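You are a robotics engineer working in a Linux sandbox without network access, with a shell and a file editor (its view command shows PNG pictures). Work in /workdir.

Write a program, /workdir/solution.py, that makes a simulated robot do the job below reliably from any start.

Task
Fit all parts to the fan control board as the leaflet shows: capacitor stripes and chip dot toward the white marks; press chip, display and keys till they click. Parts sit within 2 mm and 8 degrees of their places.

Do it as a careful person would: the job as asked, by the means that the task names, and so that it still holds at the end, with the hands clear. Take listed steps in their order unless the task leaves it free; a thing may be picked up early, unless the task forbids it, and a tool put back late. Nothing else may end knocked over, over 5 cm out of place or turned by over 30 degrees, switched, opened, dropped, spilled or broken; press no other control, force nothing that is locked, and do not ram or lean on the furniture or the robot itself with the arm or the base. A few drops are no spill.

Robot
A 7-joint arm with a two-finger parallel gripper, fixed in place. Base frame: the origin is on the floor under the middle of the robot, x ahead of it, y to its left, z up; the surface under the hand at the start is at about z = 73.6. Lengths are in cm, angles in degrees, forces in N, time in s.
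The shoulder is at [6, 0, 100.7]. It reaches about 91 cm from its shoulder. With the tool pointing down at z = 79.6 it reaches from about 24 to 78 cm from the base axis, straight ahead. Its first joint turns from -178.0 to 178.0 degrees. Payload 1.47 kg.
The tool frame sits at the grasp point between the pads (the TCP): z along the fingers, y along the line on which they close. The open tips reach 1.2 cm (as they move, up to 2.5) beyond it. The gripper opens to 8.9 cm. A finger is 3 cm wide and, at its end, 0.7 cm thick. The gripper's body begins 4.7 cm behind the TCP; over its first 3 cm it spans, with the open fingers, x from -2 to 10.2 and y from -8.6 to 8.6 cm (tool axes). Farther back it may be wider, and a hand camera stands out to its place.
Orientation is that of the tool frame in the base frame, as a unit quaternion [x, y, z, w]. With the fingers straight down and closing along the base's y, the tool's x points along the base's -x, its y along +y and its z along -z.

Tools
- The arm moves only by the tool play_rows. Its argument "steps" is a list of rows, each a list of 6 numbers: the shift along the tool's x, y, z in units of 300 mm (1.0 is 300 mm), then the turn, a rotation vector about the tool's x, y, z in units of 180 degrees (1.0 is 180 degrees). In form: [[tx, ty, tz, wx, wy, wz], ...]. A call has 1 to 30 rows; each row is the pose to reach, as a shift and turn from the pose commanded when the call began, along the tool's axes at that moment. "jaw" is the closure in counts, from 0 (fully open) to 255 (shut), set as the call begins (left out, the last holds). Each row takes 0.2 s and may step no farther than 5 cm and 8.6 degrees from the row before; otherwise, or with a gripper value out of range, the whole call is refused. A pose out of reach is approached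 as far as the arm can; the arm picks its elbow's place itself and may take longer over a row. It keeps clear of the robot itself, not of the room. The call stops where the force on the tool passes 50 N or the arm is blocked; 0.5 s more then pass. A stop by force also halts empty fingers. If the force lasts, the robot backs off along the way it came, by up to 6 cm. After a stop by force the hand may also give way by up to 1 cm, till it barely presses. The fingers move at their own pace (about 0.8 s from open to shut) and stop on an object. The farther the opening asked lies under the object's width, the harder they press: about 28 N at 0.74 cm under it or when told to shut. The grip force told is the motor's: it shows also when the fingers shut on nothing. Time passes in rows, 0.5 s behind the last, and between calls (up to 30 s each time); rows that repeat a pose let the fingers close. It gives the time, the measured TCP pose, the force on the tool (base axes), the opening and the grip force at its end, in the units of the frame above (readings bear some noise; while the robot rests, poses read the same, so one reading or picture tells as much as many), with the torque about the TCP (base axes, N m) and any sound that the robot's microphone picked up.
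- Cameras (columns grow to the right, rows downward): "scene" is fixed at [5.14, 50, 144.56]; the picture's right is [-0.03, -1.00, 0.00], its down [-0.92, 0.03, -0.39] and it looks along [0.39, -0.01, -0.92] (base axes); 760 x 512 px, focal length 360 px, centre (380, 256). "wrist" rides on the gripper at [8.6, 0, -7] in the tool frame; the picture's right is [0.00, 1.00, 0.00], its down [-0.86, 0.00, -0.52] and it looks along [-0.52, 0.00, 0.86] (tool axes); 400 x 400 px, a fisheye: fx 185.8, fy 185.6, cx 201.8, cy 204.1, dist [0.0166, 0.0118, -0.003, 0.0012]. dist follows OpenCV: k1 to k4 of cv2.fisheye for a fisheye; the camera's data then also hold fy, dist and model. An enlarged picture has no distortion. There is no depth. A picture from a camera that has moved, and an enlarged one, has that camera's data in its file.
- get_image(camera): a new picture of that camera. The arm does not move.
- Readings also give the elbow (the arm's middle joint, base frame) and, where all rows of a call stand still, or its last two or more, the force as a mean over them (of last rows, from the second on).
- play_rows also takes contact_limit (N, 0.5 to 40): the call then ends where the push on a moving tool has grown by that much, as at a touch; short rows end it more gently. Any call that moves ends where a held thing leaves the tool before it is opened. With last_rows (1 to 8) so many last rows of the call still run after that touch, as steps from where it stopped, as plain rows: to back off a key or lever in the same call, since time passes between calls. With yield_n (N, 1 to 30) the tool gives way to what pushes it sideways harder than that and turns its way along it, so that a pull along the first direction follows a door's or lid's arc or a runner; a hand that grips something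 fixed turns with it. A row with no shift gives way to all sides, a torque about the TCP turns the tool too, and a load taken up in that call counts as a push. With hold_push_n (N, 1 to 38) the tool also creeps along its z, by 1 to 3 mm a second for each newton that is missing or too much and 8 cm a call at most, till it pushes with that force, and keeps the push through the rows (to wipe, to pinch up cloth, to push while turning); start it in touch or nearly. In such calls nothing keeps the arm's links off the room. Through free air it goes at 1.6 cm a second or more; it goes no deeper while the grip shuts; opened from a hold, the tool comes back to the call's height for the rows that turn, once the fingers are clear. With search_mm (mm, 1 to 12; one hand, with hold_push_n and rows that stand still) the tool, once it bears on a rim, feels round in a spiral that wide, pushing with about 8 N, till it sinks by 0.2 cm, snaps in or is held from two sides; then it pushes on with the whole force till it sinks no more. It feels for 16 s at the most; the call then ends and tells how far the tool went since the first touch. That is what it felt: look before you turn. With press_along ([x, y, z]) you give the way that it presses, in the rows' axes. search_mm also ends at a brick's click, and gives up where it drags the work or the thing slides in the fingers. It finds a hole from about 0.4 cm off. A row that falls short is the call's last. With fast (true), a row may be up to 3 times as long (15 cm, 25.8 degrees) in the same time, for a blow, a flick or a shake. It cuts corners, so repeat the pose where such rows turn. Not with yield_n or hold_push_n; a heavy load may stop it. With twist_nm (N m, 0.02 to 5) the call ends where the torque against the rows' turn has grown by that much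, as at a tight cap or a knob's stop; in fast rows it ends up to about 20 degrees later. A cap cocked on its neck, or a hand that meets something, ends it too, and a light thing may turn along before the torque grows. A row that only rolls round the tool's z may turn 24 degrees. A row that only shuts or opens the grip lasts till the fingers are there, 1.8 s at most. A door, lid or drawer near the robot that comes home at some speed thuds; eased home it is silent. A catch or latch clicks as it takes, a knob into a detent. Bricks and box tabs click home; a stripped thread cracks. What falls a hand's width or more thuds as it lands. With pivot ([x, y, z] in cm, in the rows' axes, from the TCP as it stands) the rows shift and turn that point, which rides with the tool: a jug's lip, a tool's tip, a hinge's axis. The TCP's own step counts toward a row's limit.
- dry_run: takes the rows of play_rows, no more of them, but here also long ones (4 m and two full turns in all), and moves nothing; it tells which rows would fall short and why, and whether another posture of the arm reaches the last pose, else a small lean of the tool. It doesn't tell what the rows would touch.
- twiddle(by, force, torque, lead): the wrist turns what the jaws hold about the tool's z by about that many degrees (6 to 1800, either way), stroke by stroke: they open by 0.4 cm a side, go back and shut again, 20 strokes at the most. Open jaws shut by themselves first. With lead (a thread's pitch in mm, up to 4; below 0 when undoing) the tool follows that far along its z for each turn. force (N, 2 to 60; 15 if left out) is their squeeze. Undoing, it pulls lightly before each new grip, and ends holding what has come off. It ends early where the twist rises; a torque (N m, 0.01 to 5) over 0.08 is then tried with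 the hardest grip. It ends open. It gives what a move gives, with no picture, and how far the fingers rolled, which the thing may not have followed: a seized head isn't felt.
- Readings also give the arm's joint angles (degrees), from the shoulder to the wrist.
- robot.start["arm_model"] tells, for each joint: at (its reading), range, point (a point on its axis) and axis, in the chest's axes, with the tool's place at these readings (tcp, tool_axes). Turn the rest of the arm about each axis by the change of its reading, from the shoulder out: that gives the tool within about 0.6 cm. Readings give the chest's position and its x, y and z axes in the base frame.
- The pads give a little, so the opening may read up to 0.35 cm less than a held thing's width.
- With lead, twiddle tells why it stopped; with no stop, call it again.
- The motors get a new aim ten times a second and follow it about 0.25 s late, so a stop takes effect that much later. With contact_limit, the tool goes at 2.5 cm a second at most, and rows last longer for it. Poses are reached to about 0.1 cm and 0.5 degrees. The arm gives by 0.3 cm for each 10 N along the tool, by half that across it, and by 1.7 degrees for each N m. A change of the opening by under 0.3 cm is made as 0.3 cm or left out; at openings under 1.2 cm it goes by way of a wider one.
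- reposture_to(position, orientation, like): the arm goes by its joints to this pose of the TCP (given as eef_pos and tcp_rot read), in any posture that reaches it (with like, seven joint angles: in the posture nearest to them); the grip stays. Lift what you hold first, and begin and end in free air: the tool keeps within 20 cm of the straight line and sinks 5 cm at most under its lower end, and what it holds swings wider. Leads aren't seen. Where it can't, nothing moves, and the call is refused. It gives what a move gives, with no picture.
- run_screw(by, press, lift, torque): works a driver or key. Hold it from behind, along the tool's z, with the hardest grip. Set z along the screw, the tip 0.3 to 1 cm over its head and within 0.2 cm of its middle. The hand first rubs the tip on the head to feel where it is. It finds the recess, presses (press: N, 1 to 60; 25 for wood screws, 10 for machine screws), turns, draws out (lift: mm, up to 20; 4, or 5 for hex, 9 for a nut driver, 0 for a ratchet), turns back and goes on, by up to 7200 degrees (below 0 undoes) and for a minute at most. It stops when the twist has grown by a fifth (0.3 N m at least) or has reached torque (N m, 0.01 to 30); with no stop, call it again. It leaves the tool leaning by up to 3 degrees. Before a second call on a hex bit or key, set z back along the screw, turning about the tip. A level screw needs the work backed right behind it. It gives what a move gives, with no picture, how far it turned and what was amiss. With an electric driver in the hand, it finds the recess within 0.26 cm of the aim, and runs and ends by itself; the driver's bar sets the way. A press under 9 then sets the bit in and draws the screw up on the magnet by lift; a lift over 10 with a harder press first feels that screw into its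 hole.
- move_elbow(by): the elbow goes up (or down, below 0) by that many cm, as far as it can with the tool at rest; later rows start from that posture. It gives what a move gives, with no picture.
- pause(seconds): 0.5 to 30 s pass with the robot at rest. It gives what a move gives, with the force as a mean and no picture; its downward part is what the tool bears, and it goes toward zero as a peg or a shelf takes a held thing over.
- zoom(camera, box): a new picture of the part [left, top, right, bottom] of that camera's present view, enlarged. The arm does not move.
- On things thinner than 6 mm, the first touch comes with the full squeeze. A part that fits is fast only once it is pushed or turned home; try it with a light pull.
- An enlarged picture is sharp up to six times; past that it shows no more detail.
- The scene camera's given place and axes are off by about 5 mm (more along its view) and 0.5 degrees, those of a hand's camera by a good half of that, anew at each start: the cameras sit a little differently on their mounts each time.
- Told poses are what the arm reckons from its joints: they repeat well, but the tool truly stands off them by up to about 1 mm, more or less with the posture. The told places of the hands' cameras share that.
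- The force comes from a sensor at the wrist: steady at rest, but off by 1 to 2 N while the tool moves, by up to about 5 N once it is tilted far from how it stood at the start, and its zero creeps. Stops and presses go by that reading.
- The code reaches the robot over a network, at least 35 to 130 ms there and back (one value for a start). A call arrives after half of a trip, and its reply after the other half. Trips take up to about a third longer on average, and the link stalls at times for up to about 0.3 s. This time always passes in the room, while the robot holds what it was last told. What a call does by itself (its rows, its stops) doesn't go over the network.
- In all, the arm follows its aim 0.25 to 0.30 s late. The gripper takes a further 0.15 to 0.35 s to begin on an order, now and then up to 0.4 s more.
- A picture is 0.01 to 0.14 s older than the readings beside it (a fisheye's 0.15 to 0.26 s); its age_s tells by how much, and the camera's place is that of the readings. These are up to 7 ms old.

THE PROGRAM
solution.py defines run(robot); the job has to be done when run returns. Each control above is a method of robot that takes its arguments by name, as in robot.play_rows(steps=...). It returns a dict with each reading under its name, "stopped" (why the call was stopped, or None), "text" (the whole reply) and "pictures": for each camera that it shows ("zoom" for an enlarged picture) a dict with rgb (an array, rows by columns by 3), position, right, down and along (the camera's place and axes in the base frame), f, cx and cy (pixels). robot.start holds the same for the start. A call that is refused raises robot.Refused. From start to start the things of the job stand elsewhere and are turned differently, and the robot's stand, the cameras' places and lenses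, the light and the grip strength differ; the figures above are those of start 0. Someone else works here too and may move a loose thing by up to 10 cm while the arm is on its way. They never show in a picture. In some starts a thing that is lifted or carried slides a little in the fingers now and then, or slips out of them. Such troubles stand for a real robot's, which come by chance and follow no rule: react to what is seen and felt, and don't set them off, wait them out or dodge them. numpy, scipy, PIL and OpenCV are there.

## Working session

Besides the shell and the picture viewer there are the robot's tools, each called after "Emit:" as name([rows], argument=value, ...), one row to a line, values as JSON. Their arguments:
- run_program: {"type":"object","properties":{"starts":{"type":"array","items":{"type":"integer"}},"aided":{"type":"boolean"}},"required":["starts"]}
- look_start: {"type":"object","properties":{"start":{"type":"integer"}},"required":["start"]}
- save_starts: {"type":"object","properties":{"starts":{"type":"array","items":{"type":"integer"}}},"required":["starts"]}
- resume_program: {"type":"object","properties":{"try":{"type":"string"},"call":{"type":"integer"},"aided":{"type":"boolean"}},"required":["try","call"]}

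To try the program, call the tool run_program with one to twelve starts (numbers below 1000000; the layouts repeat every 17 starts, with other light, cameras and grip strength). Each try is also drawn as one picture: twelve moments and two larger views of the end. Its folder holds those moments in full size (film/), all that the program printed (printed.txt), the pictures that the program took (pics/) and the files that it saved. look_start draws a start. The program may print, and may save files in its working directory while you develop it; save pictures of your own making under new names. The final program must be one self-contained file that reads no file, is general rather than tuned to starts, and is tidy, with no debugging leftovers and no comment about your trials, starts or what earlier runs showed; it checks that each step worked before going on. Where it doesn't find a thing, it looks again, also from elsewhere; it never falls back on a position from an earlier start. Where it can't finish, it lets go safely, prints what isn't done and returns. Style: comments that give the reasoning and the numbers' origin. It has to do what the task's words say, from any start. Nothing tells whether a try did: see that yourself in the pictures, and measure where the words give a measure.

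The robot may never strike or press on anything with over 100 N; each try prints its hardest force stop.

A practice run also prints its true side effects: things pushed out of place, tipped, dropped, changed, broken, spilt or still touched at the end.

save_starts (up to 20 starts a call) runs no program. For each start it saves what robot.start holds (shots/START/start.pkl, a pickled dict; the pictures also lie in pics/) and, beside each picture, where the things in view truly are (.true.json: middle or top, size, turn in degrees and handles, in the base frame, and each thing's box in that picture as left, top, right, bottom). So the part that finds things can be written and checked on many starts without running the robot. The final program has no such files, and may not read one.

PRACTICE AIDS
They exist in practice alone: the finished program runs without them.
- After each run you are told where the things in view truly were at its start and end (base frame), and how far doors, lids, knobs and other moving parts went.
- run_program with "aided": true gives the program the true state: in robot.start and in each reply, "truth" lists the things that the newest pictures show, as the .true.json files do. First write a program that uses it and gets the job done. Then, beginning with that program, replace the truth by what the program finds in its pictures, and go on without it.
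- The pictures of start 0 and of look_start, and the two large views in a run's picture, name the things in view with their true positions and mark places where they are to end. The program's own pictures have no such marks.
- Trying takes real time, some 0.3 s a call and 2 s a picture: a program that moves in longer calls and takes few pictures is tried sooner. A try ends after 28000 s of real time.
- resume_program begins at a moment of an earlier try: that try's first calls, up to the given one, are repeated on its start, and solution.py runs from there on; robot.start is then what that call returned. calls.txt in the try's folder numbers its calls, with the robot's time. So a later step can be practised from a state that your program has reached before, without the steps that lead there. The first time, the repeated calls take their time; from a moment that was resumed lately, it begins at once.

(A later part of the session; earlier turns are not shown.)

```bash
cd /workdir && cat src/80_lookout.py src/70_world.py
```

```text
# ---------------------------------------------------------------------------
# Looking around
# ---------------------------------------------------------------------------

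TABLE_HEIGHT = 73.6  # as the robot's description gives it; good to about 1 cm
BARE_SPOT = (1.3, 3.6, 0)  # the transformer's place, the last on the board to be filled
HALVES = (-6, 0, 0), (6, 0, 0)  # of the board


class Lookout:
    """Moves the camera about and keeps the world up to date."""

    def __init__(self, arm, eyes):
        self.arm, self.eyes = arm, eyes
        self.world = None
        self.lost_at = None  # where a part that has gone missing was last
        self.unseen = 0      # how many parts a search of the table has failed to find

    def expect_at(self, point, also=(), axis=UP):
        """A part that is no longer known is first looked for here."""
        self.lost_at = point
        self.world.patches = [self.world.patch_around(point, 2.8, axis=axis), *also]

    def go(self, tool):
        self.arm.travel(tool, self.world.obstacles() if self.world else Bodies([STAND]))

    def visit(self, tool):
        """Goes to a viewpoint, if there is one and a way to it; tells whether it got there."""
        try:
            if tool is not None:
                self.go(tool)
            return tool is not None
        except NoWay:
            return False

    def station(self, eye, point, **choices):
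        return self.visit(self.eyes.vantage(eye, point, self.world.bodies(), **choices))

    def wide_views(self, azimuths):
        """From 34 cm over the table and close to the robot, the hand is clear of everything."""
        here = azimuth_of(self.arm.tool[:3, 3])
        return [self.eyes.zoom([50, 0, 350, 300])
                for azimuth in sorted(azimuths, reverse=bool(here > np.mean(azimuths)))
                if any(self.visit(pose([*(SHOULDER + reach * ring(azimuth))[:2], TABLE_HEIGHT + 34],
                                       leaning(azimuth, 33))) for reach in (38, 43))]

    def look_around(self, search):
        """Runs a search on wide views; if it fails, on more of them."""
        views = self.wide_views([-15, 30, 75])
        try:
            return search(views)
        except Trouble:
            return search(views + self.wide_views([-45, 10, 50, 100]))

    def discover(self):
        self.world = World(*self.look_around(lambda views: find_furniture(views, TABLE_HEIGHT)))
        self.world.set_height(self.world.board[2, 3] - BOARD_HEIGHT)

    def rediscover(self):
        """Finds again what someone may have moved. What isn't seen now is taken to have stayed."""
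        world = self.world

        def search(views):
            world.pads = [find_pad(views, X) for X in world.pads]
            world.leaflet = find_leaflet(views, world.bench)

        with suppress(Trouble):
            self.look_around(search)
        world.set_height(world.table[2, 3])
        self.locate_board()

    def board_views(self):
        return [self.eyes.look(apply(self.world.board, half), 6.0) for half in HALVES]

    def sight_holes(self, views):
        """Aligns the board to the holes that the views of its halves show; gives these sightings."""
        world = self.world
        found = [find_holes(view, apply(world.board, half), 8.0) for view, half in zip(views, HALVES)]
        yaws = np.add.outer([0] if world.fitted else [0, 180], np.arange(-3, 3.1, 0.5)).ravel()
        board, count = align_holes(world.board, np.vstack(found), 2.0, yaws)
        if count < 4:
            return []
        world.board = settle_board(board, np.vstack(found))
        matches = [match_holes(board, holes, 0.24) for holes in found]
        return [(view, view.project(holes[near]), HOLES[which])
                for view, holes, (near, which) in zip(views, found, matches)]

    def locate_board(self):
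        """Finds the board from above, also if it was moved; gives the sightings of its holes.

        Once these are nearly all filled, its edges have to do.
        """
        world = self.world
        for x in (0, 0, -6, 6):
            if self.station(apply(world.board, [x, 0, 22]), world.board[:3, 3]):
                views = self.board_views()
                sightings = self.sight_holes(views)
                if sightings:
                    return sightings
                board, support = trace_board(world.board, views, Bodies(world.seated()))
                if world.fitted and support > 0.69:  # it scores 0.8, and 0.6 if slid along an edge
                    world.board = board
                    return []
            if self.station(apply(world.board, [x, 0, 36]), world.board[:3, 3]):
                views = [self.eyes.look(world.board[:3, 3], 28)]
                board = find_board(views, raised(world.board, -BOARD_HEIGHT))
                world.board = same_way(board, world.board)
                world.set_height(world.table[2, 3])
        raise Trouble("the board cannot be made out")

    def track_board(self, spot, held=(), reach=0.7):
        """Corrects the board's pose by the open holes that are in sight near a spot on it.

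        Tells whether it still stands about where it stood.
        """
        world, arm = self.world, self.arm
        camera = arm.tool @ MOUNT
        holes = apply(world.board, HOLES)
        screens = Bodies([(world.board, BOARD.hull), *world.seated(), *held,
                          (arm.tool, sum(hand_solids(arm.width)[:2], []))])
        ways = holes - camera[:3, 3]
        holes = holes[~screens.hide(camera[:3, 3], holes + 0.25 * UP, 0.2)
                      & (angle_between(ways, camera[:3, 2]) < 48) & (angle_between(ways, -UP) < 62)]
        target = apply(world.board, [*spot[:2], 0])
        if len(holes) > 1:
            nearest = holes[norm(holes - target, axis=1).argmin()]
            holes = holes[norm(holes - nearest, axis=1) < 6]
            centre = (holes.min(0) + holes.max(0)) / 2
            half = norm(holes - centre, axis=1).max() + 1.2
            found = find_holes(self.eyes.look(centre, half), centre, half + 1)
            board, count = align_holes(world.board, found, reach, (0, -1.5, 1.5, -3, 3))
            if count >= max(2, 0.3 * len(holes), 0.7 * len(found)):
                world.board = settle_board(board, found)
                return True
        return False

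    def feel_height(self):
        """Sets all heights by touching the bare board with the shut fingers."""
        arm, spot = self.arm, apply(self.world.board, BARE_SPOT)
        self.go(pose(spot + UP * (tip_reach(0) + 3), leaning(azimuth_of(spot))))
        if not self.track_board(BARE_SPOT, reach=1.3):
            raise Trouble("the board is not where it was seen")
        arm.set_width(0)
        arm.shift(-1.8 * UP)
        touched, height = arm.touch(-2.7 * UP), arm.tip[2]
        arm.shift(5 * UP)
        arm.set_width(FULL_WIDTH)
        if not touched:
            raise Trouble("the fingers did not meet the board")
        self.world.set_height(height - BOARD_HEIGHT)

    def calibrate(self):
        """Finds the board exactly, the camera's mounting error and its colour cast."""
        world, sightings = self.world, []
        first = self.locate_board()
        world.board = resect_board(first, world.board)
        world.set_height(world.board[2, 3] - BOARD_HEIGHT)
        self.feel_height()
        # Turning the hand parts the camera's offset from the board's; two heights give its tilt.
        for twist, x, height in ((-150, 3, 18), (-75, -4, 27), (0, 4, 18), (75, 4, 27), (150, -3, 18)):
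            if self.station(apply(world.board, [x, 0, height]), world.board[:3, 3], twists=[twist]):
                sightings += self.sight_holes(self.board_views())
        if len(sightings) < 6:
            raise Trouble("too few views of the board's holes")
        error, world.board = adjust_camera(sightings, world.board)
        self.eyes.error = self.eyes.error @ error
        whites = []
        for view, _, _ in sightings:
            view.set_camera(view.camera @ error)
            marks = apply(world.board, WHITE_MARKS)
            whites.append(sample(view.rgb, view.project(marks)[None])[0][view.shows(marks)])
        whites = np.vstack(whites)
        # The darkest marks are those least likely to be burnt out.
        white = np.median(whites[whites.sum(1) <= np.percentile(whites.sum(1), 30)], 0)
        self.eyes.gains *= white.mean() / white

    def scan(self, y):
        """Views of the table at about 10 pixels per cm, from a row of stations over it."""
        bench, views = self.world.bench, []
        for x in np.arange(-40, 41, 20) * (1 if apply(inv(bench), self.arm.tip)[0] < 0 else -1):
            for back in (0, 8, 16):
                if self.station(apply(bench, [x, y - back, 38]), apply(bench, [x, y + 22, 0])):
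                    views += [self.eyes.zoom([u, v, u + 105, v + 105])
                              for u, v in product((52, 148, 244), (50, 146))]
                    break
        return views

    def survey(self, rows=(0,)):
        """Maps what lies about. Known parts that don't show in it are looked at again."""
        world = self.world
        ahead = azimuth_of(world.board[:3, 3])
        world.clutter = find_clutter(self.wide_views([ahead - 30, ahead + 5, ahead + 40]), world)
        views = [view for y in rows for view in self.scan(y)]
        slack = [1, 1, 0.01, 0.01, 0.01, 3]
        world.pads = [refine(PAD, X, views, slack, reach=0.4) for X in world.pads]
        world.leaflet = refine(LEAFLET, world.leaflet, views, slack, reach=0.6)
        world.set_height(world.table[2, 3])
        patches = find_patches(views, world, on_board=self.lost_at is not None)
        for thing in list(world.things):
            if all(norm((patch.cells - thing.centre)[:, :2], axis=1).min() > 0.5 for patch in patches):
                world.things.remove(thing)
                patches.append(world.patch_around(thing.centre, 1.0, strength=1.5))
        centre, spread = (world.board[:3, 3], 50) if self.lost_at is None else (self.lost_at, 20)
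        world.patches = sorted(
            (rest for patch in patches for rest in patch.apart_from(world.things)),
            key=lambda p: -p.strength / (1 + (norm((p.centre - centre)[:2]) / spread) ** 4))[:45]

    def close_views(self, patch, others=(), turned=0):
        """Views of a patch from above and from two sides, and of other patches on the way."""
        point, bodies = patch.centre, self.world.bodies()
        probes = point + ring(np.arange(0, 360, 60)) * 0.6 * patch.radius
        ways = [UP] + [UP * np.cos(np.radians(tilt)) + side * np.sin(np.radians(tilt))
                       for tilt in (20, 30, 42)
                       for side in ring(azimuth_of(point) + turned + np.arange(0, 360, 30))]
        hidden = [bodies.hide(point + 21 * way, probes, -0.1).mean() for way in ways]
        views, used = {p: [] for p in (patch, *others)}, []

        def merit(k):
            apart = min([angle_between(ways[k], way) for way in used], default=0)
            spread = sum(angle_between(ways[k], way) for way in used)
            return apart + 0.3 * spread - 0.3 * angle_between(ways[k], UP) - 80 * hidden[k]

        for _ in range(3):
            for k, distance in product(sorted(range(len(ways)), key=merit, reverse=True), (21, 28)):
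                tool = self.eyes.vantage(point + distance * ways[k], point, bodies)
                if self.visit(tool):
                    used.append(ways[k])
                    for p in views:
                        if self.eyes.frames(tool, p.centre):
                            views[p].append(self.eyes.look(p.centre, p.radius + 1.3))
                    break
        return views

    def inspect(self, patch, others=()):
        """Looks closely at a patch, and at others near it, and notes the parts found there."""
        world = self.world
        shapes = list(dict(world.open_seats()))
        for place, views in self.close_views(patch, others).items():
            if place is not patch and len(views) < 3:
                continue
            world.patches = [p for p in world.patches if p is not place]
            floors = [(height, height > world.table[2, 3] + 1)
                      for height in np.unique(place.cells[:, 2].round(3))]
            rests = place.apart_from(world.things) if views else []
            while rests:
                rest = rests.pop()
                match = identify(views, rest.cells, floors, world.bodies(), shapes, rest.axis)
                doubtful = match.score < SURE or not match.way_is_clear
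                if doubtful and match.score > 0.8 * LIKELY and len(views) < 4:
                    views += self.close_views(rest, turned=75)[rest]
                    match = identify(views, rest.cells, floors, world.bodies(), shapes, rest.axis)
                if match.score > LIKELY:
                    world.things.append(Thing(*match[:3]))
                    rests = rest.apart_from(world.things) if rest.strength else []

    def review(self):
        """Looks over the fitted parts. Those that don't stand right, even on a closer look,
        count as loose again."""
        world, views = self.world, []
        self.locate_board()
        for x in (-7, 7):
            if self.station(apply(world.board, [x, 0, 24]), apply(world.board, [x / 2, 0, 0])):
                views += [self.eyes.look(apply(world.board, [spot, 0, 1]), 6.5)
                          for spot in (x, -x / 4)]
        for place, (shape, seat) in list(world.fitted.items()):
            X, others = world.board @ seat, world.bodies(but=seat)
            patch = world.patch_around(X[:3, 3], 1.0)
            if not (stands_right(shape, X, views, others)
                    or stands_right(shape, X, self.close_views(patch)[patch], others)):
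                del world.fitted[place]
                self.expect_at(X[:3, 3], world.patches)

    def find(self, shape):
        """A loose part of a shape. All others are identified too, as they may be in the way."""
        world = self.world
        for rows in ((), (0,), (-15, 0, 18)):
            if rows:
                self.rediscover()
                self.survey(rows)
            while world.patches and world.missing():
                likely = world.patches[:world.missing() + 2]
                patch = min(likely[:world.missing()], key=lambda p: norm(p.centre - self.arm.tip))
                world.patches.remove(patch)
                self.inspect(patch, [p for p in likely if 0 < norm(p.centre - patch.centre) < 6])
            things = [thing for thing in world.things if thing.shape is shape]
            if things and (rows or world.missing() <= self.unseen):
                world.patches, self.unseen = [], world.missing()
                # One on the board goes first, then a lying one, as it needs more room to go in.
                return min(things, key=lambda thing: (
                    not world.on_board(thing), thing.score < SURE, thing.pose[2, 2] > 0.9))
        raise NotFound("it is nowhere in sight")


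# ---------------------------------------------------------------------------
# What is known of the table
# ---------------------------------------------------------------------------

class Thing:
    """A loose part. score: how well the pictures bore it out."""

    def __init__(self, score, shape, X):
        self.score, self.shape, self.pose = score, shape, X

    @property
    def roll_known(self):
        """Only their pins tell how the buzzer and the choke are turned."""
        return self.shape not in (BUZZER, CHOKE) or self.pose[2, 2] < 0.95

    @property
    def centre(self):
        return apply(self.pose, self.shape.middle)


class Patch:
    """Ground on which something may lie.

    cells: points over it. strength: its contrast. axis: where the part's top likely points.
    """

    def __init__(self, cells, strength=0.0, axis=UP):
        self.cells, self.strength, self.axis = cells, strength, axis
        self.centre = cells.mean(0) + 0.8 * UP
        self.radius = norm((cells - self.centre)[:, :2], axis=1).max() + 0.2

    def apart_from(self, things):
        """What the things leave unexplained, if a part could lie there: no patch or one."""
        bodies = Bodies([(thing.pose, thing.shape.hull) for thing in things])
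        cells = self.cells[bodies.distance(self.cells + 0.55 * UP) > 0.6]
        return [Patch(cells, self.strength, self.axis)] if len(cells) * CELL ** 2 > 0.6 else []


class World:
    def __init__(self, pads, board, leaflet, table):
        self.pads, self.board, self.leaflet, self.table = pads, board, leaflet, table
        self.bench = bench_frame(pads)
        self.clutter = []  # drums on the table over whatever else lies there
        self.patches = []  # not yet looked at closely, likeliest first
        self.things = []
        self.fitted = {}   # for a seat's place: its part's shape and pose in the board's frame

    def set_height(self, height):
        for X, above in (*((X, 0) for X in (self.table, self.bench, *self.pads)),
                         (self.board, BOARD_HEIGHT), (self.leaflet, LEAFLET_STANCE[2, 3])):
            X[2, 3] = height + above

    def grounds(self):
        """What parts may lie on."""
        return [(self.table, TABLE.hull), (self.board, BOARD.hull), *((X, PAD.hull) for X in self.pads)]

    def furniture(self, clutter=True):
        return self.grounds() + [STAND, (self.leaflet, LEAFLET.hull),
                                 (self.leaflet @ inv(LEAFLET_STANCE), LEAFLET_STAND),
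                                 (self.table, WALLS + self.clutter * clutter)]

    def seated(self, but=None, berth=0.0):
        return [(self.board @ X, [solid._replace(half=solid.half + berth) for solid in shape.hull])
                for shape, X in self.fitted.values() if X is not but]

    def loose(self):
        return [(thing.pose, thing.shape.hull) for thing in self.things]

    def bodies(self, but=None, berth=0.0):
        """All that is in the way. but: a seat whose part is left out. berth: added to fitted parts."""
        return Bodies(self.furniture() + self.seated(but, berth) + self.loose())

    def obstacles(self):
        """The bodies, and the tallest part on each patch."""
        unknown = [(pose(p.centre), [drum(2 * min(p.radius, 2), -0.8, 2.2)]) for p in self.patches]
        return Bodies(self.furniture() + self.seated() + self.loose() + unknown)

    def foam_under(self, thing):
        """The pad that a part's pins may be sunk in, if any."""
        X = thing.pose
        pad = min(self.pads, key=lambda pad: norm((pad - X)[:3, 3]))
        sunk = thing.shape.pins and X[2, 2] > 0.8 and abs((X - pad)[2, 3] - FOAM_HEIGHT) < 0.65
        return pad if sunk else None

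    def shift_pad(self, pad, way):
        for thing in self.things:
            if (np.abs(apply(inv(pad), thing.centre)[:2]) < PAD.half[:2]).all():
                thing.pose = pose(way) @ thing.pose
        pad[:3, 3] += way

    def on_board(self, thing):
        return thing.centre[2] > self.board[2, 3]

    def open_seats(self):
        return [(shape, place) for shape, place in SEATS if place not in self.fitted]

    def missing(self):
        """How many parts are neither fitted nor found for sure."""
        return sum((Counter(shape for shape, _ in self.open_seats())
                    - Counter(thing.shape for thing in self.things if thing.score > SURE)).values())

    def patch_around(self, point, radius, **traits):
        cells = point + grid(spaced(radius, CELL), spaced(radius, CELL), [0])
        cells = cells[norm(cells - point, axis=1) < radius]
        return Patch(np.c_[cells[:, :2], self.floor(cells)], **traits)

    def floor(self, points):
        """Heights of the ground under the points."""
        points = np.reshape(points, (-1, 3))
        heights = np.full(len(points), self.table[2, 3])
        for X, solids in self.grounds()[1:]:
            top = solids[0]
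            over = (np.abs(apply(inv(X), points)[:, :2]) < top.half[:2]).all(1)
            heights[over] = X[2, 3] + top.centre[2] + top.half[2]
        return heights
```

```bash
cd /workdir && cat src/45_identify.py; cat dev/common.py dev/p3.py dev/p4.py dev/t6.py
```

```text
# ---------------------------------------------------------------------------
# Telling which part lies somewhere, and how
# ---------------------------------------------------------------------------

# Each colour's tones (brightness against the picture's median) and their spreads.
COLOURS = {
    "black": ((-1.0, 0.02, 0.02), (0.35, 0.06, 0.10)),
    "iron": ((-0.7, 0.05, -0.03), (0.40, 0.10, 0.13)),
    "grey": ((-0.4, -0.01, 0.07), (0.33, 0.05, 0.07)),
    "glass": ((-0.4, 0.03, 0.05), (0.60, 0.06, 0.07)),
    "metal": ((-0.35, 0.01, -0.01), (0.50, 0.06, 0.08)),
    "silver": ((0.15, 0.0, 0.04), (0.30, 0.06, 0.08)),
    "white": ((0.1, 0.05, -0.03), (0.35, 0.08, 0.07)),
    "red": ((-0.7, 0.95, 0.02), (0.35, 0.25, 0.20)),
    "copper": ((-1.15, 0.76, -0.5), (0.40, 0.22, 0.32)),
    "brown": ((-1.05, 0.27, -0.1), (0.35, 0.11, 0.13)),
    "yellow": ((-0.35, 0.15, -0.88), (0.40, 0.09, 0.30)),
    "green": ((-0.75, -0.53, -0.36), (0.35, 0.20, 0.15)),
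    "blue": ((-0.45, -0.36, 0.52), (0.40, 0.20, 0.15)),
    "purple": ((-0.75, 0.35, 0.45), (0.35, 0.15, 0.18)),
}
SURE, LIKELY = 0.48, 0.36  # parts score over 0.5; knots, print and folds of cloth under 0.35
SEATED = 0.22  # among its neighbours on the board a part scores over 0.3, an empty seat 0.1
Match = namedtuple("Match", "score shape pose way_is_clear", defaults=[False])


def likeness(found, colours):
    """From 1 where tones are those of the named colours, to 0."""
    mean, spread = np.array([COLOURS[name] for name in colours]).transpose(1, 0, 2)
    return 1 / (1 + ((((found - mean) / spread) ** 2).sum(-1) / 5) ** 3)


def colour_support(shape, X, views, others):
    found = [np.zeros(1)]
    for view in views:
        points, colours = shape.skin(X, view.eye)
        seen = view.shows(points, others)
        if seen.any():
            found.append(likeness(view.tones_at(points[seen]), colours[seen]))
    return np.concatenate(found).mean()


def print_support(shape, X, views, others):
    """How well the shades on the part agree with its marks: summed correlations."""
    score = 0.0
    for view, (points, shades, faint) in product(views, shape.prints):
        seen = (view.shows(apply(X, points), others)
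                & ~shape.bodies.hide(apply(inv(X), view.eye), points, -0.02))
        if seen.sum() > 10:
            found = view.tones_at(apply(X, points[seen]))[:, 0]
            expected = shades[seen] - shades[seen].mean()
            agreement = np.mean(found * expected) / np.hypot(found.std(), faint)
            score += (agreement - 0.25 * expected.std()) / shades.std()  # a missing mark counts against
    return score


def pin_support(shape, X, views, others):
    """Above zero if the pins show where they should, below if they are missing there."""
    score = 0.0
    for view, pin in product(views, shape.pins):
        points = pin.centre + np.outer(np.linspace(-0.2, 0.15, 6), UP)
        hidden = shape.bodies.hide(apply(inv(X), view.eye), points, 0.06)
        points = apply(X, points)
        aside = np.cross(X[:3, 2], unit(points[0] - view.eye))  # short for a pin seen end on
        left, on, right = sample(view.streaks, view.project(
            points + np.outer([-0.15, 0, 0.15], unit(aside))[:, None]))
        seen = view.shows(points, others) & ~hidden
        score += np.mean((on - np.minimum(left, right) - 0.2) * seen) * norm(aside)
    return score


def aligned(shape, X, views, others):
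    """The views, each shifted to fit the part: the arm's told poses are off by up to 0.1 cm."""
    views = [copy(view) for view in views]
    for view in views:
        sight = rot(swing(UP, X[:3, 3] - view.eye + 1e-3))
        Y = refine(shape, X, [view], [0.1, 0.1, 0.001, 0.01, 0.01, 0.01], sight, others, 0.07)
        view.set_camera(pose((X - Y)[:3, 3]) @ view.camera)
    return views


def way_round(shape, X, views, others, hard_floor, axis):
    """The likeliest of the poses that have the same outline, and whether it clearly leads.

    axis: the way in which the part's top is expected to point.
    """
    def merit(Y):
        return pin_support(shape, Y, views, others) + print_support(shape, Y, views, others)

    if shape.round and shape.pins and 0.3 < X[2, 2] < 0.95:
        # Tipped, it stands on its rim and both pins.
        return X @ spin(heading(X[2]) + 90), True
    flips = [X, X @ pose(2 * shape.middle, turns(0, 180))][:1 + shape.reversible]
    flips = [Y for Y in flips if apply(Y, UP * shape.foot)[2] > hard_floor - 0.25] or flips
    poses = [Y @ spin(roll) for Y in flips for roll in range(0, shape.period or 1, 6 if shape.round else 180)]
    merits = np.array([merit(Y) + 0.35 * Y[:3, 2] @ axis for Y in poses])
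    X = poses[merits.argmax()]
    lead = merits.max() - merits[[shape.misfit(X, Y) > 15 for Y in poses]].max(initial=-9)
    if shape.round and shape.pins:
        X = max((X @ spin(roll) for roll in np.arange(-4.5, 5, 1.5)), key=merit)
    return X, lead > 0.25 or X[2, 2] > 0.95  # upright, it shows no more from elsewhere


def stances(shape, sunk):
    """One rest for each way of lying that looks different; also with its pins sunk, if asked."""
    found = {}
    for X, _ in [(pose(), 90)] * bool(sunk) + shape.rests:
        key = np.round([X[2, 2], X[2, 3] / 2, abs(X[2, 0]) * (not shape.round)], 1)
        found.setdefault(tuple(key), X)
    return list(found.values())


class Search:
    """Slides a part's edges over views of a patch, at every yaw."""

    SCALE = 12  # pixels per cm

    def __init__(self, views, cells):
        """cells: points on the ground; the part's middle lies over one of them, or nearly."""
        self.centre = cells.mean(0) + 0.8 * UP
        slack = 0.8 if len(cells) * CELL ** 2 > 3 else 1.4  # a small patch may be just one end of it
        reach = min(np.abs(cells - self.centre)[:, :2].max() + slack, 5.0)
        self.steps = round(reach * self.SCALE)
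        steps = np.arange(-self.steps, self.steps + 1) / self.SCALE
        self.shifts = grid(-steps, steps, [0])[:, [1, 0, 2]]
        self.allowed = norm((self.centre + self.shifts[:, None] - cells)[..., :2], axis=2).min(1) < slack
        self.tones = np.array([view.tones_at(self.centre + self.shifts[self.allowed])
                               for view in views])
        self.flats = [view.from_above(self.centre, reach + 3.5, self.SCALE) for view in views]
        self.windows = []
        for flat in self.flats:
            n = len(flat.valid)
            pixels = grid(range(n), range(n))[:, ::-1].reshape(n, n, 2)
            slopes = np.array([flat.slope_across(pixels, np.tile(normal[:2], (n, 1)))
                               for normal in ring(np.arange(8) * 22.5)], np.float32) ** 2
            maps = [blur(m * flat.valid, 0.7) for m in slopes / (slopes + (4 * flat.grain) ** 2)]
            self.windows.append(np.lib.stride_tricks.sliding_window_view(
                np.array(maps), [len(steps)] * 2, (1, 2)))

    def may_be(self, shape):
        """Whether 0.15 square cm of the patch have the colour of the part's bulk."""
        colour = max(shape.solids, key=lambda solid: solid.half.prod()).colour
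        return (likeness(self.tones, [colour]) > 0.6).sum(1).mean() > 0.15 * self.SCALE ** 2

    def slide(self, shape, X):
        total = count = 0
        for flat, windows in zip(self.flats, self.windows):
            points, tangents = shape.edges(X, flat.eye)
            points, tangents = (a[::len(a) // 100 + 1] for a in (points, tangents))
            pixels = flat.project(points)
            ways = heading((flat.project(points + 0.01 * tangents) - pixels).T)
            u, v = np.clip(np.round(pixels).astype(int) - self.steps, 0, windows.shape[1] - 1).T
            total = total + windows[np.round(ways / 22.5 + 4).astype(int) % 8, v, u].sum(0)
            count += len(points)
        scores = total.ravel() * self.allowed / count
        return Match(scores.max(), shape, pose(self.shifts[scores.argmax()]) @ X)

    def matches(self, shape, floor, sunk):
        """The best rough pose for each of the part's stances."""
        for stance in stances(shape, sunk):
            span = 360 if abs(stance[2, 2]) < 0.99 else 1 if shape.round else 180
            tried = []
            for yaw in range(0, span, 9):
                X = spin(yaw) @ stance
                X[:3, 3] += [*(self.centre - apply(X, shape.middle))[:2], floor]
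                tried.append(self.slide(shape, X))
            yield max(tried, key=lambda match: match.score)


def fit_lying(shape, X, views, others):
    """A part's exact pose; it may lean on something or hang in the foam, if that fits better."""
    # The two edges of a flange, 0.3 cm apart, are easily taken for each other, and fins fit
    # anywhere along their length.
    starts = [X @ pose(UP * z) for z in ((0, -0.3, 0.3) if shape in (CHOKE, COOLER) else (0,))]
    X = max((refine(shape, Y, views, [0.3, 0.3, 0.1, 0.01, 0.01, 8], others=others) for Y in starts),
            key=lambda Y: edge_support(shape, Y, views, others))
    free = refine(shape, X, views, [0.3, 0.3, 0.3, 10, 10, 8], others=others, reach=0.15)
    better = edge_support(shape, free, views, others) > 1.1 * edge_support(shape, X, views, others)
    X = free if better and angle_between(free[2, :3], X[2, :3]) > 3 else X
    if shape.round and angle_between(X[:3, 2], UP) < 9:  # its rounded rim makes it seem to lean
        return pose(apply(X, shape.middle), turns(2, heading(X[:3, 0]))) @ pose(-shape.middle)
    return X


def rate(shape, X, views, others):
    return edge_support(shape, X, views, others) * colour_support(shape, X, views, others) ** 0.5


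def stands_right(shape, X, views, others):
    """Whether the views show a part straight in its seat, and its marks not on the wrong side."""
    Y = refine(shape, X, views, [0.15, 0.15, 0.15, 6, 6, 3], others=others, reach=0.15)
    views = aligned(shape, X, views, others)
    lead = print_support(shape, X, views, others) - print_support(shape, X @ spin(180), views, others)
    return rate(shape, X, views, others) > SEATED and lead > -0.5 and angle_between(Y[:3, 2], UP) < 5


def buried(shape, X, others):
    """The share of a part that would lie inside other things, whose dark rims pass for parts."""
    core = shape.middle + grid(*[(-0.6, 0, 0.6)] * 3) * [*shape.half[:2], shape.height / 2]
    return np.mean(others.distance(apply(X, core)) < 0)


def identify(views, cells, floors, others, shapes, axis):
    """The part that a patch most likely is. floors: heights, each with whether it takes pins."""
    search = Search(views, cells)
    rough = [(match, floor - 9 * sunk) for shape in filter(search.may_be, shapes)
             for floor, sunk in floors for match in search.matches(shape, floor, sunk)
             if buried(shape, match.pose, others) < 0.3]
    rough.sort(key=lambda entry: -entry[0].score * colour_support(*entry[0][1:3], views, others) ** 0.5)
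    found = [Match(0.0, None, None)]
    for match, hard_floor in rough[:5]:
        shape, X = match.shape, fit_lying(match.shape, match.pose, views, others)
        X, sure = way_round(shape, X, aligned(shape, X, views, others), others, hard_floor, axis)
        X = fit_lying(shape, X, views, others)
        if buried(shape, X, others) < 0.05:
            score = rate(shape, X, aligned(shape, X, views, others), others)
            found.append(Match(score * (0.9 if X[:3, 2] @ axis < -0.9 else 1), shape, X, sure))
    return max(found, key=lambda match: match.score)
import sys,glob,pickle,time,os,json
os.environ["OMP_NUM_THREADS"]=os.environ["OPENBLAS_NUM_THREADS"]="1"
sys.path.insert(0,'/workdir/dev')
from mont import mont
import numpy as np, cv2
from collections import namedtuple
from functools import cached_property, lru_cache
from itertools import product
from scipy import ndimage
from scipy.optimize import least_squares
from scipy.spatial import ConvexHull
from scipy.spatial.transform import Rotation
np.set_printoptions(precision=3,suppress=True,linewidth=160)
for _f in sorted(glob.glob('/workdir/src/*.py')): exec(compile(open(_f).read(),_f,'exec'))
def load(f): return pickle.load(open(f,'rb'))
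def mkview(p,X=np.eye(4)):
    return View(p['rgb'].astype(np.float32),p,camera_pose(p)@X,Bodies([(p['T'],sum(hand_solids(p['width'])[:2],[]))]))
def draw(v,shape,X,others=None,k=1,im=None,col=(0,255,255)):
    if im is None: im=cv2.resize(np.clip(v.rgb,0,255).astype(np.uint8),None,fx=k,fy=k,interpolation=cv2.INTER_CUBIC)
    P,T=shape.edges(X,v.eye); P=P[v.shows(P,others)]
    for u in v.project(P): cv2.circle(im,tuple(np.round(((u+.5)*k-.5)*16).astype(int).tolist()),10,col,-1,cv2.LINE_AA,4)
    return im
def lv(f):
    p=load(f); p['rgb']=cv2.imdecode(np.frombuffer(p['png'],np.uint8),1)
    v=View(p['rgb']*p['gains'],p,camera_pose(p)@p['error'],Bodies([(p['T'],sum(hand_solids(p['width'])[:2],[]))])); v.n=int(os.path.basename(f)[:3]); v.tool=p['T']; return v
def vn(d,n): return lv(glob.glob(f'{d}/{n:03d}_*.pkl')[0])
BY={s.name:s for s in PARTS}
def lw(f):
    d=load(f); w=World(d['pads'],d['board'],d['leaflet'],d['table']); w.clutter=[Solid(*s) for s in d['clutter']]; w.fitted={min((p for _,p in SEATS),key=lambda p:norm(X[:3,3]-p)):(BY[s],X) for s,X in d['fitted']}
    w.things=[Thing(a,BY[b],c) for a,b,c,e in d['things']]; w.patches=[Patch(*p) for p in d['patches']]
    w.d=d; return w
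NM={'round buzzer':BUZZER,'terminal strip':TERMINAL,'blue relay':RELAY,'small purple capacitor':PURPLE,'tall brown capacitor':BROWN,'copper choke':CHOKE,'yellow filter capacitor':YELLOW,'grey motor capacitor':GREY,'finned board cooler':COOLER,'small transformer':TRANSFORMER,'long chip':CHIP,'two-digit display':DISPLAY,'cream key cap':WHITE_KEY,'red key cap':RED_KEY}
from multiprocessing import Pool
cv2.setNumThreads(1)
def u8(a): return np.clip(a,0,255).astype(np.uint8)
def crop(v,im,c,half=2.0,k=1):
    u=(v.project(c)*k).astype(int); r=int(half*v.scale(c)*k); im=np.pad(im,((r,r),(r,r),(0,0))); return im[u[1]:u[1]+2*r,u[0]:u[0]+2*r]
def lo(I):
    o=Bodies([]); o.__dict__.update(I['others']); return o
def cases(names):
    """(run dir, shape, pose, view numbers, truth)"""
    out=[]
    for d,k,M,rk,T,_ in load('/workdir/dev/id1.pk'):
        if M[0][1] in names and M[0][0]>.42: out.append((d,BY[M[0][1]],M[0][2],load(d+'/world.pk')['groups'][k],T))
    for f in sorted(glob.glob('../runs/*/i*.pk')):
        I=load(f)
        if I['m'][1] in names and I['m'][0]>.42: out.append((os.path.dirname(f),BY[I['m'][1]],I['m'][2],I['views'],None))
    return out
from common import *
def job(a):
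    shape,seat=SEATS[a]; w=lw('../runs/019_start9/p0323.pk'); w.things=[]; w.fitted={p:(s,pose(p)) for s,p in SEATS[:a]}; out=[]
    rng=np.random.default_rng(a)
    for X in stances(shape,False):
        X=spin(rng.uniform(0,360))@X@spin(rng.uniform(0,360)*(shape.round and abs(X[2,2])<.1)); X[:3,3]+=[58,30,w.table[2,3]]; t=Thing(1,shape,X); tried=[]; s=f'{shape.name[:8]} t{angle_between(X[:3,2],UP):.0f}x{abs(X[2,0]):.0f}'; t0=time.time()
        for _ in range(5):
            try: g,Y=Planner(w,t,seat,tried).plan(); tried.append(pose())
            except Trouble: s+=' FAIL'; break
            if Y is None: s+=f' seat c{g.cost:.1f}'; break
            low=apply(Y,np.vstack([surface(h,.2) for h in shape.hull]))[:,2].min()-w.table[2,3]
            s+=f' >t{angle_between(Y[:3,2],UP):.0f}{"d"*int(low>.3)} c{g.cost:.1f}'; t.pose=raised(Y,-low)
            if shape in(CHIP,DISPLAY) and .3<Y[2,2]: t.pose=pose([*Y[:2,3],w.table[2,3]+.4],rot(swing(Y[:3,2],UP))@Y[:3,:3])
            if not shape.period:
                z=Y[:3,2]; to=UP*np.sign(z[2]) if abs(z[2])>.7 else unit(z*[1,1,0]); R=rot(swing(z,to))@Y[:3,:3]; c=apply(Y,shape.middle); c[2]=w.table[2,3]+(.55 if to[2] else shape.half[0]); t.pose=pose(c-R@shape.middle,R)
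        out.append(s+f' {time.time()-t0:.1f}s')
    return '\n'.join(out)
if __name__=='__main__':
    for s in Pool(2).imap(job,eval(sys.argv[1])): print(s)
from common import *
def why(tool,width,bodies):
    out=[]
    for T in (tool, raised(tool, HOVER)):
        joints, strain = best_posture(T)
        if np.isinf(strain): out.append('unreach'); continue
        out.append(f's{strain:.1f} b{body_gap(bodies, T, width + 2 * PLAY, joints):.2f} f{finger_gap(bodies, T, width + 2 * PLAY):.2f}')
    return out
for f in sys.argv[1:]:
    w=lw('../runs/'+f); name,X=w.d['thing']; shape=BY[name]; seat=[p for s,p in w.open_seats() if s is shape][0]
    t=Thing(1,shape,X); P=Planner(w,t,seat,[pose()]); G=P.grips
    print(f,name,'seat r',norm((apply(w.board,seat)-SHOULDER)[:2]))
    S=G.place(P.seats[0],w.board[2,3],P.bodies,38)
    for X in P.rests:
        R=G.place(X,0.0); gs=list(G.between(R,S)); print(' rest',X[2,:3].round(2),len(gs))
        for g in gs[:8]:
            T=P.seats[0]@g.tool; print('    ',round(g.cost,1),round(g.width,1),(T[:3,2]@w.board[:3,:3]).round(2),why(T,g.width,P.bodies))
from common import *
rows=[]
for a in sys.argv[1:]:
    r,f=a.split(':'); d='../runs/'+r; I=load(glob.glob(f'{d}/i{f}*.pk')[0]); sc,n,X,cl=I['m']; sh=BY[n]; o=lo(I)
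    P=apply(X,np.vstack([surface(s,.3) for s in sh.solids if s.centre[2]>0])); print(a,n,round(sc,2),'depth',o.distance(P).min().round(2))
    ims=[]
    for k in I['views'][:2]:
        v=vn(d,k); c=apply(X,sh.middle)
        ims.append(cv2.resize(crop(v,draw(v,sh,X),c,4),(230,230),interpolation=cv2.INTER_AREA))
    rows.append(np.vstack(ims))
cv2.imwrite('../v/a.png',np.hstack(rows)[...,::-1])
```

```bash
cd /workdir && cat src/22_parts.py; cat dev/lg.sh dev/tr.sh dev/ed.py
```

```text
# ---------------------------------------------------------------------------
# The kit. Sizes and places were measured in calibrated close-up pictures.
# ---------------------------------------------------------------------------

SLIMMER = 0.05  # a drum looks this much thinner than the fingers find it
# Points on a part and their shades. A contrast under faint may be mere shading or a highlight.
Print = namedtuple("Print", "points shades faint", defaults=[0.1])


def pair(spacing):
    return [(-spacing / 2, 0), (spacing / 2, 0)]


def lettering(z, *rows):
    """Light print on a top, in cells of 0.04 x 0.084 cm."""
    xs, ys = spaced(0.02 * len(rows[0]), 0.04), 0.03 - spaced(0.042 * len(rows), 0.084)
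    shades = np.array([[" .+#".index(cell) for cell in row] for row in rows])
    return Print(grid(xs, ys, [z]), shades.T.ravel())


def capacitor(name, diameter, height, spacing, colour):
    """A can with a silver top, a dark cross on that, and a light stripe."""
    radius, stripe = (diameter - SLIMMER) / 2, 35
    out = ring(spaced(180, 4))
    sleeve = np.vstack([out * radius * r + UP * height * h
                        for r, h in ((1, 0.3), (1, 0.8), (0.8, 1), (0.9, 1))])
    top = np.vstack([out * radius * r + UP * height for r in (0.35, 0.5)])
    cross = -np.exp(-((np.abs(top[:, 0]) - np.abs(top[:, 1])) / 0.05) ** 2)
    return Shape(name, [drum(2 * radius, 0, height, colour)], pair(spacing),
                 discs=[(0, 0.73 * radius)], stripe=stripe, period=360, hull=[drum(diameter, 0, height)],
                 prints=[Print(sleeve, np.abs(heading(sleeve.T)) < stripe, 0.35), Print(top, cross)])


def chip():
    ends = np.vstack([ring(spaced(180, 20)) * 0.15 + [x, 0, 0.5] for x in (-1.45, 1.45)])
    body = box(3.7, 1.42, 0, 0.5, "black")
    return Shape("chip", [body], discs=[(-1.45, 0.24)], prints=[Print(ends, ends[:, 0] < 0)],
                 period=360, hull=[body, box(3.4, 1.4, -0.4, 0)])


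def display():
    frame = [[-1.2, -0.9, 0.8], [1.2, -0.9, 0.8], [1.2, 0.9, 0.8], [-1.2, 0.9, 0.8]]
    digits = [([s * x, -0.6, 0.8], [s * x, 0.6, 0.8]) for s in (-1, 1) for x in (0.8, 0.93)]
    body = box(2.5, 1.9, 0, 0.8, "white")
    return Shape("display", [body, box(2.4, 1.8, 0.76, 0.815, "glass")], period=360,
                 lines=[*zip(frame, np.roll(frame, 1, 0)), *digits],
                 reversible=False, hull=[body, box(2.2, 1.6, -0.4, 0)])


def key(name, diameter, colour):
    """A cap that is plain but for the dark bore in its underside."""
    underside = np.vstack([ring(spaced(180, 20)) * radius for radius in (0.15, 0.47)])
    return Shape(name, [drum(diameter, 0, 1.1, colour)], period=0,
                 prints=[Print(underside, norm(underside, axis=1) > 0.3)])


CHIP, DISPLAY = chip(), display()
WHITE_KEY, RED_KEY = key("white key", 1.23, "white"), key("red key", 1.49, "red")
TERMINAL = Shape(
    "terminal strip",
    [box(2.4, 1.2, 0, 1.05, "green")]
    + [box(0.11, 1.2, 1.05, 1.5, "green", x=0.762 * k) for k in (-1.5, -0.5, 0.5, 1.5)]
    + [drum(0.55, 1.05, 1.32, "metal", x=0.762 * k) for k in (-1, 0, 1)],
    [(0.762 * k, 0) for k in (-1, 0, 1)], reversible=False, hull=[box(2.4, 1.2, 0, 1.5)])
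BUZZER = Shape("buzzer", [drum(1.7 - SLIMMER, 0, 1.2, "black")], pair(0.76), discs=[(0, 0.15)],
               hull=[drum(1.7, 0, 1.2)])
RELAY = Shape(
    "relay", [box(1.9, 1.55, 0, 1.55, "blue")], [(-0.65, 0), (0.65, 0.5), (0.65, -0.5)],
    period=360, prints=[lettering(1.55, "   ... ....   .. ..    ..  ...     ..   ",
                                        "  .+#+.#++#. .#+.++  .+#+ +#.#+    ##.  ",
                                        "   .#+ ..#+   +#+#.    #+.#+ ++   +#++  ",
                                        "   .#+ +#+    .##+     #+.#+ #+   ##+#. ",
                                        "   .+.+##+.    +#.     ++ +#+#.  .+. +. ")])
PURPLE = capacitor("purple capacitor", 1.25, 2.0, 0.52, "purple")
BROWN = capacitor("brown capacitor", 1.6, 2.6, 0.75, "brown")
CHOKE = Shape(
    "choke",
    [drum(1.46, 0, 0.3, "iron"), drum(1.4, 0.3, 1.6, "copper"), drum(1.46, 1.6, 1.9, "iron")],
    pair(0.75), hull=[drum(1.5, 0, 1.9)])
YELLOW = Shape("yellow capacitor", [box(2.6, 1.1, 0, 1.9, "yellow")], pair(2.25))
GREY = Shape("grey capacitor", [box(3.2, 1.4, 0, 2.4, "grey")], pair(2.75))
COOLER = Shape(
    "cooler",
    [box(2.3, 0.23, 0, 2.5, "metal")]
    + [box(0.11, 1.6, 0, 2.5, "metal", x=0.365 * k) for k in range(-3, 4)],
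    pair(1.8), hull=[box(2.3, 1.6, 0, 2.5)])
TRANSFORMER = Shape(
    "transformer",
    [box(3.0, 2.6, 0, 0.45, "black"), box(3.2, 1.2, 0.45, 2.8, "iron"),
     box(2.0, 2.55, 0.45, 2.3, "yellow")],
    [(-1.0, -0.9), (1.0, -0.9), (-0.5, 0.9), (0.5, 0.9)], period=360, reversible=False,
    prints=[lettering(2.8, "    .++.  .++.  .++.   .+  +.        .+. .+++.   .+. .+.   ",
                           "   .+ .#..+ .#..#  #.  .#..#.   .   .+#+.+#.+#+  .#+ +#.   ",
                           "     .+.   .+. +#  #+   #++#    .     #+   .++    .#.++    ",
                           "    ++.   ++.  +#  #+   +##+          #+  .#+      ###.    ",
                           "   .##++ .##++  +##+    .##.   .+.    ++ .##++.    +#+     ")])
PARTS = [DISPLAY, CHIP, WHITE_KEY, RED_KEY, TERMINAL, BUZZER, RELAY, PURPLE, BROWN, CHOKE,
         YELLOW, GREY, COOLER, TRANSFORMER]
CLICKING = (DISPLAY, CHIP, WHITE_KEY, RED_KEY)

# The leaflet's steps 2 to 10: each part with its seat in the board's frame. That frame lies
# in the middle of the board's top, x toward the keys, y toward the transformer's row.
STEPS = [
    [(DISPLAY, (-10.3, -3.6, 0.58)), (CHIP, (-5.4, -3.6, 0.5))],
    [(WHITE_KEY, (x, -3.6, 0.4)) for x in (5.1, 7.8, 10.5)] + [(RED_KEY, (2.2, -3.6, 0.4))],
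    [(TERMINAL, (-10.3, 3.6, 0)), (BUZZER, (-1.2, -3.6, 0))],
    [(RELAY, (x, 0, 0)) for x in (-10.3, -6.8, -3.3)],
    [(PURPLE, (x, 0, 0)) for x in (7.1, 10.2)],
    [(BROWN, (x, -0.2, 0)) for x in (0.3, 3.8)],
    [(CHOKE, (-2.7, 3.6, 0)), (YELLOW, (-6.3, 3.6, 0))],
    [(GREY, (10.2, 3.6, 0)), (COOLER, (5.8, 3.6, 0))],
    [(TRANSFORMER, (1.3, 3.6, 0))],
]
SEATS = [entry for step in STEPS for entry in step]
HOLES = np.array([seat + pin.centre * [1, 1, 0] for shape, seat in SEATS for pin in shape.pins])
WHITE_MARKS = np.array([np.add(seat, [0.45, side * 0.5, 0]) for shape, seat in SEATS
                        if shape.stripe for side in (-1, 1)])

BOARD_HEIGHT = 3.2
BOARD = Shape(
    "board",
    [box(25, 11, -0.2, 0, "board"), box(28.4, 13.2, -BOARD_HEIGHT, -2.75, "metal")]
    + [box(1.45, 11.9, -2.75, 0.14, "black", x=x) for x in (-13.22, 13.22)]
    + [drum(0.95, 0.14, 0.5, "metal", x, y) for x in (-13.27, 13.27) for y in (-4.5, 4.5)]
    + [box(2.6, 2, 0, 0.45, "black", -10.3, -3.6), box(3.9, 2, 0, 0.45, "black", -5.4, -3.6)]
    + [solid for x in (2.2, 5.1, 7.8, 10.5) for solid in
       (box(1.2, 1.2, 0, 0.37, "metal", x, -3.6), drum(0.45, 0.37, 0.75, "yellow", x, -3.6))],
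    pitch=0.6)
# The row of small resistors, and the space under the board.
BOARD.hull += [box(23, 0.3, 0, 0.22, y=-1.9), box(25, 10.6, -2.75, -0.2)]
FOAM_HEIGHT = 1.4
PAD = Shape("pad", [box(16.45, 22, 0.4, FOAM_HEIGHT, "foam"), box(17.2, 22.8, 0, 0.4, "black")], pitch=0.6)
# The leaflet's frame lies in its face, at the middle of its foot; it leans 30 degrees back.
LEAFLET = Shape("leaflet", [box(42.2, 30, -0.1, 0, "white", y=15)], pitch=0.9,
                lines=[([x, 0.8, 0], [x, 27.2, 0]) for x in (-10.1, 0, 10.1)]
                + [([-20, y, 0], [20, y, 0]) for y in (0.8, 9.6, 18.4, 27.2)],
                hull=[box(42.6, 30.6, -1.0, 0.1, y=15)])
LEAFLET_STAND = [box(43, 20.5, 0, 0.4, y=10), box(30, 10, 0, 14, y=14)]
LEAFLET_STANCE = pose(UP * 0.3, rot([60, 0, 0]))
TABLE = Shape("table", [box(144, 79, -3, 0, "wood")], pitch=1.5)
# The table stands in a corner of the room.
WALLS = [box(10, 300, -50, 150, x=76), box(300, 10, -50, 150, y=43.5)]
#!/bin/bash
# lg.sh RUN fromcall tocall [pattern] [width]
awk -v a=$2 -v b=$3 '{n=substr($1,2)+0} n>=a&&n<=b' /workdir/runs/$1/log.txt | grep -v -e POSTURE | grep -E "${4:-.}" | sed -E 's/ [0-9]+s\/[0-9]+ / /; s/; the commanded pose.*//; s/stopped in row [0-9]+: //; s/reposture_to it found no way there; nothing moved//; s/  +/ /g; s/\[ /[/g; s/ \]/]/g; s/(^|[^0-9])0\./\1./g; s/([0-9][0-9]\.[0-9])[0-9]/\1/g; s/ capacitor//' | cut -c2-${5:-130}
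#!/bin/bash
# tr.sh RUN pattern before after [max]
grep -v POSTURE /workdir/runs/$1/log.txt | grep -m${5:-1} -B$3 -A$4 -E "$2" | sed -E 's/ [0-9]+s\/[0-9]+ / /; s/; the commanded pose.*//; s/stopped in row [0-9]+: //; s/reposture_to it found no way there; nothing moved//; s/  +/ /g; s/\[ /[/g; s/ \]/]/g; s/(^|[^0-9])0\./\1./g; s/([0-9][0-9]\.[0-9])[0-9]/\1/g; s/ capacitor//; s/id \[([0-9]+)[^]]*\]/id \1/' | cut -c2-125
def sub(f,*pairs):
    import glob
    f=glob.glob('/workdir/src/'+f+'*')[0] if f[0].isdigit() else '/workdir/'+f
    s=open(f).read()
    for a,b in zip(pairs[::2],pairs[1::2]):
        if '...>' in a:
            h,t=a.split('...>'); assert s.count(h)==1,(f,h,s.count(h)); i=s.index(h); j=s.index(t,i+len(h))+len(t) if t else len(s); s=s[:i]+b+s[j:]
        else:
            assert s.count(a)==1,(f,a,s.count(a)); s=s.replace(a,b)
    open(f,'w').write(s)
```

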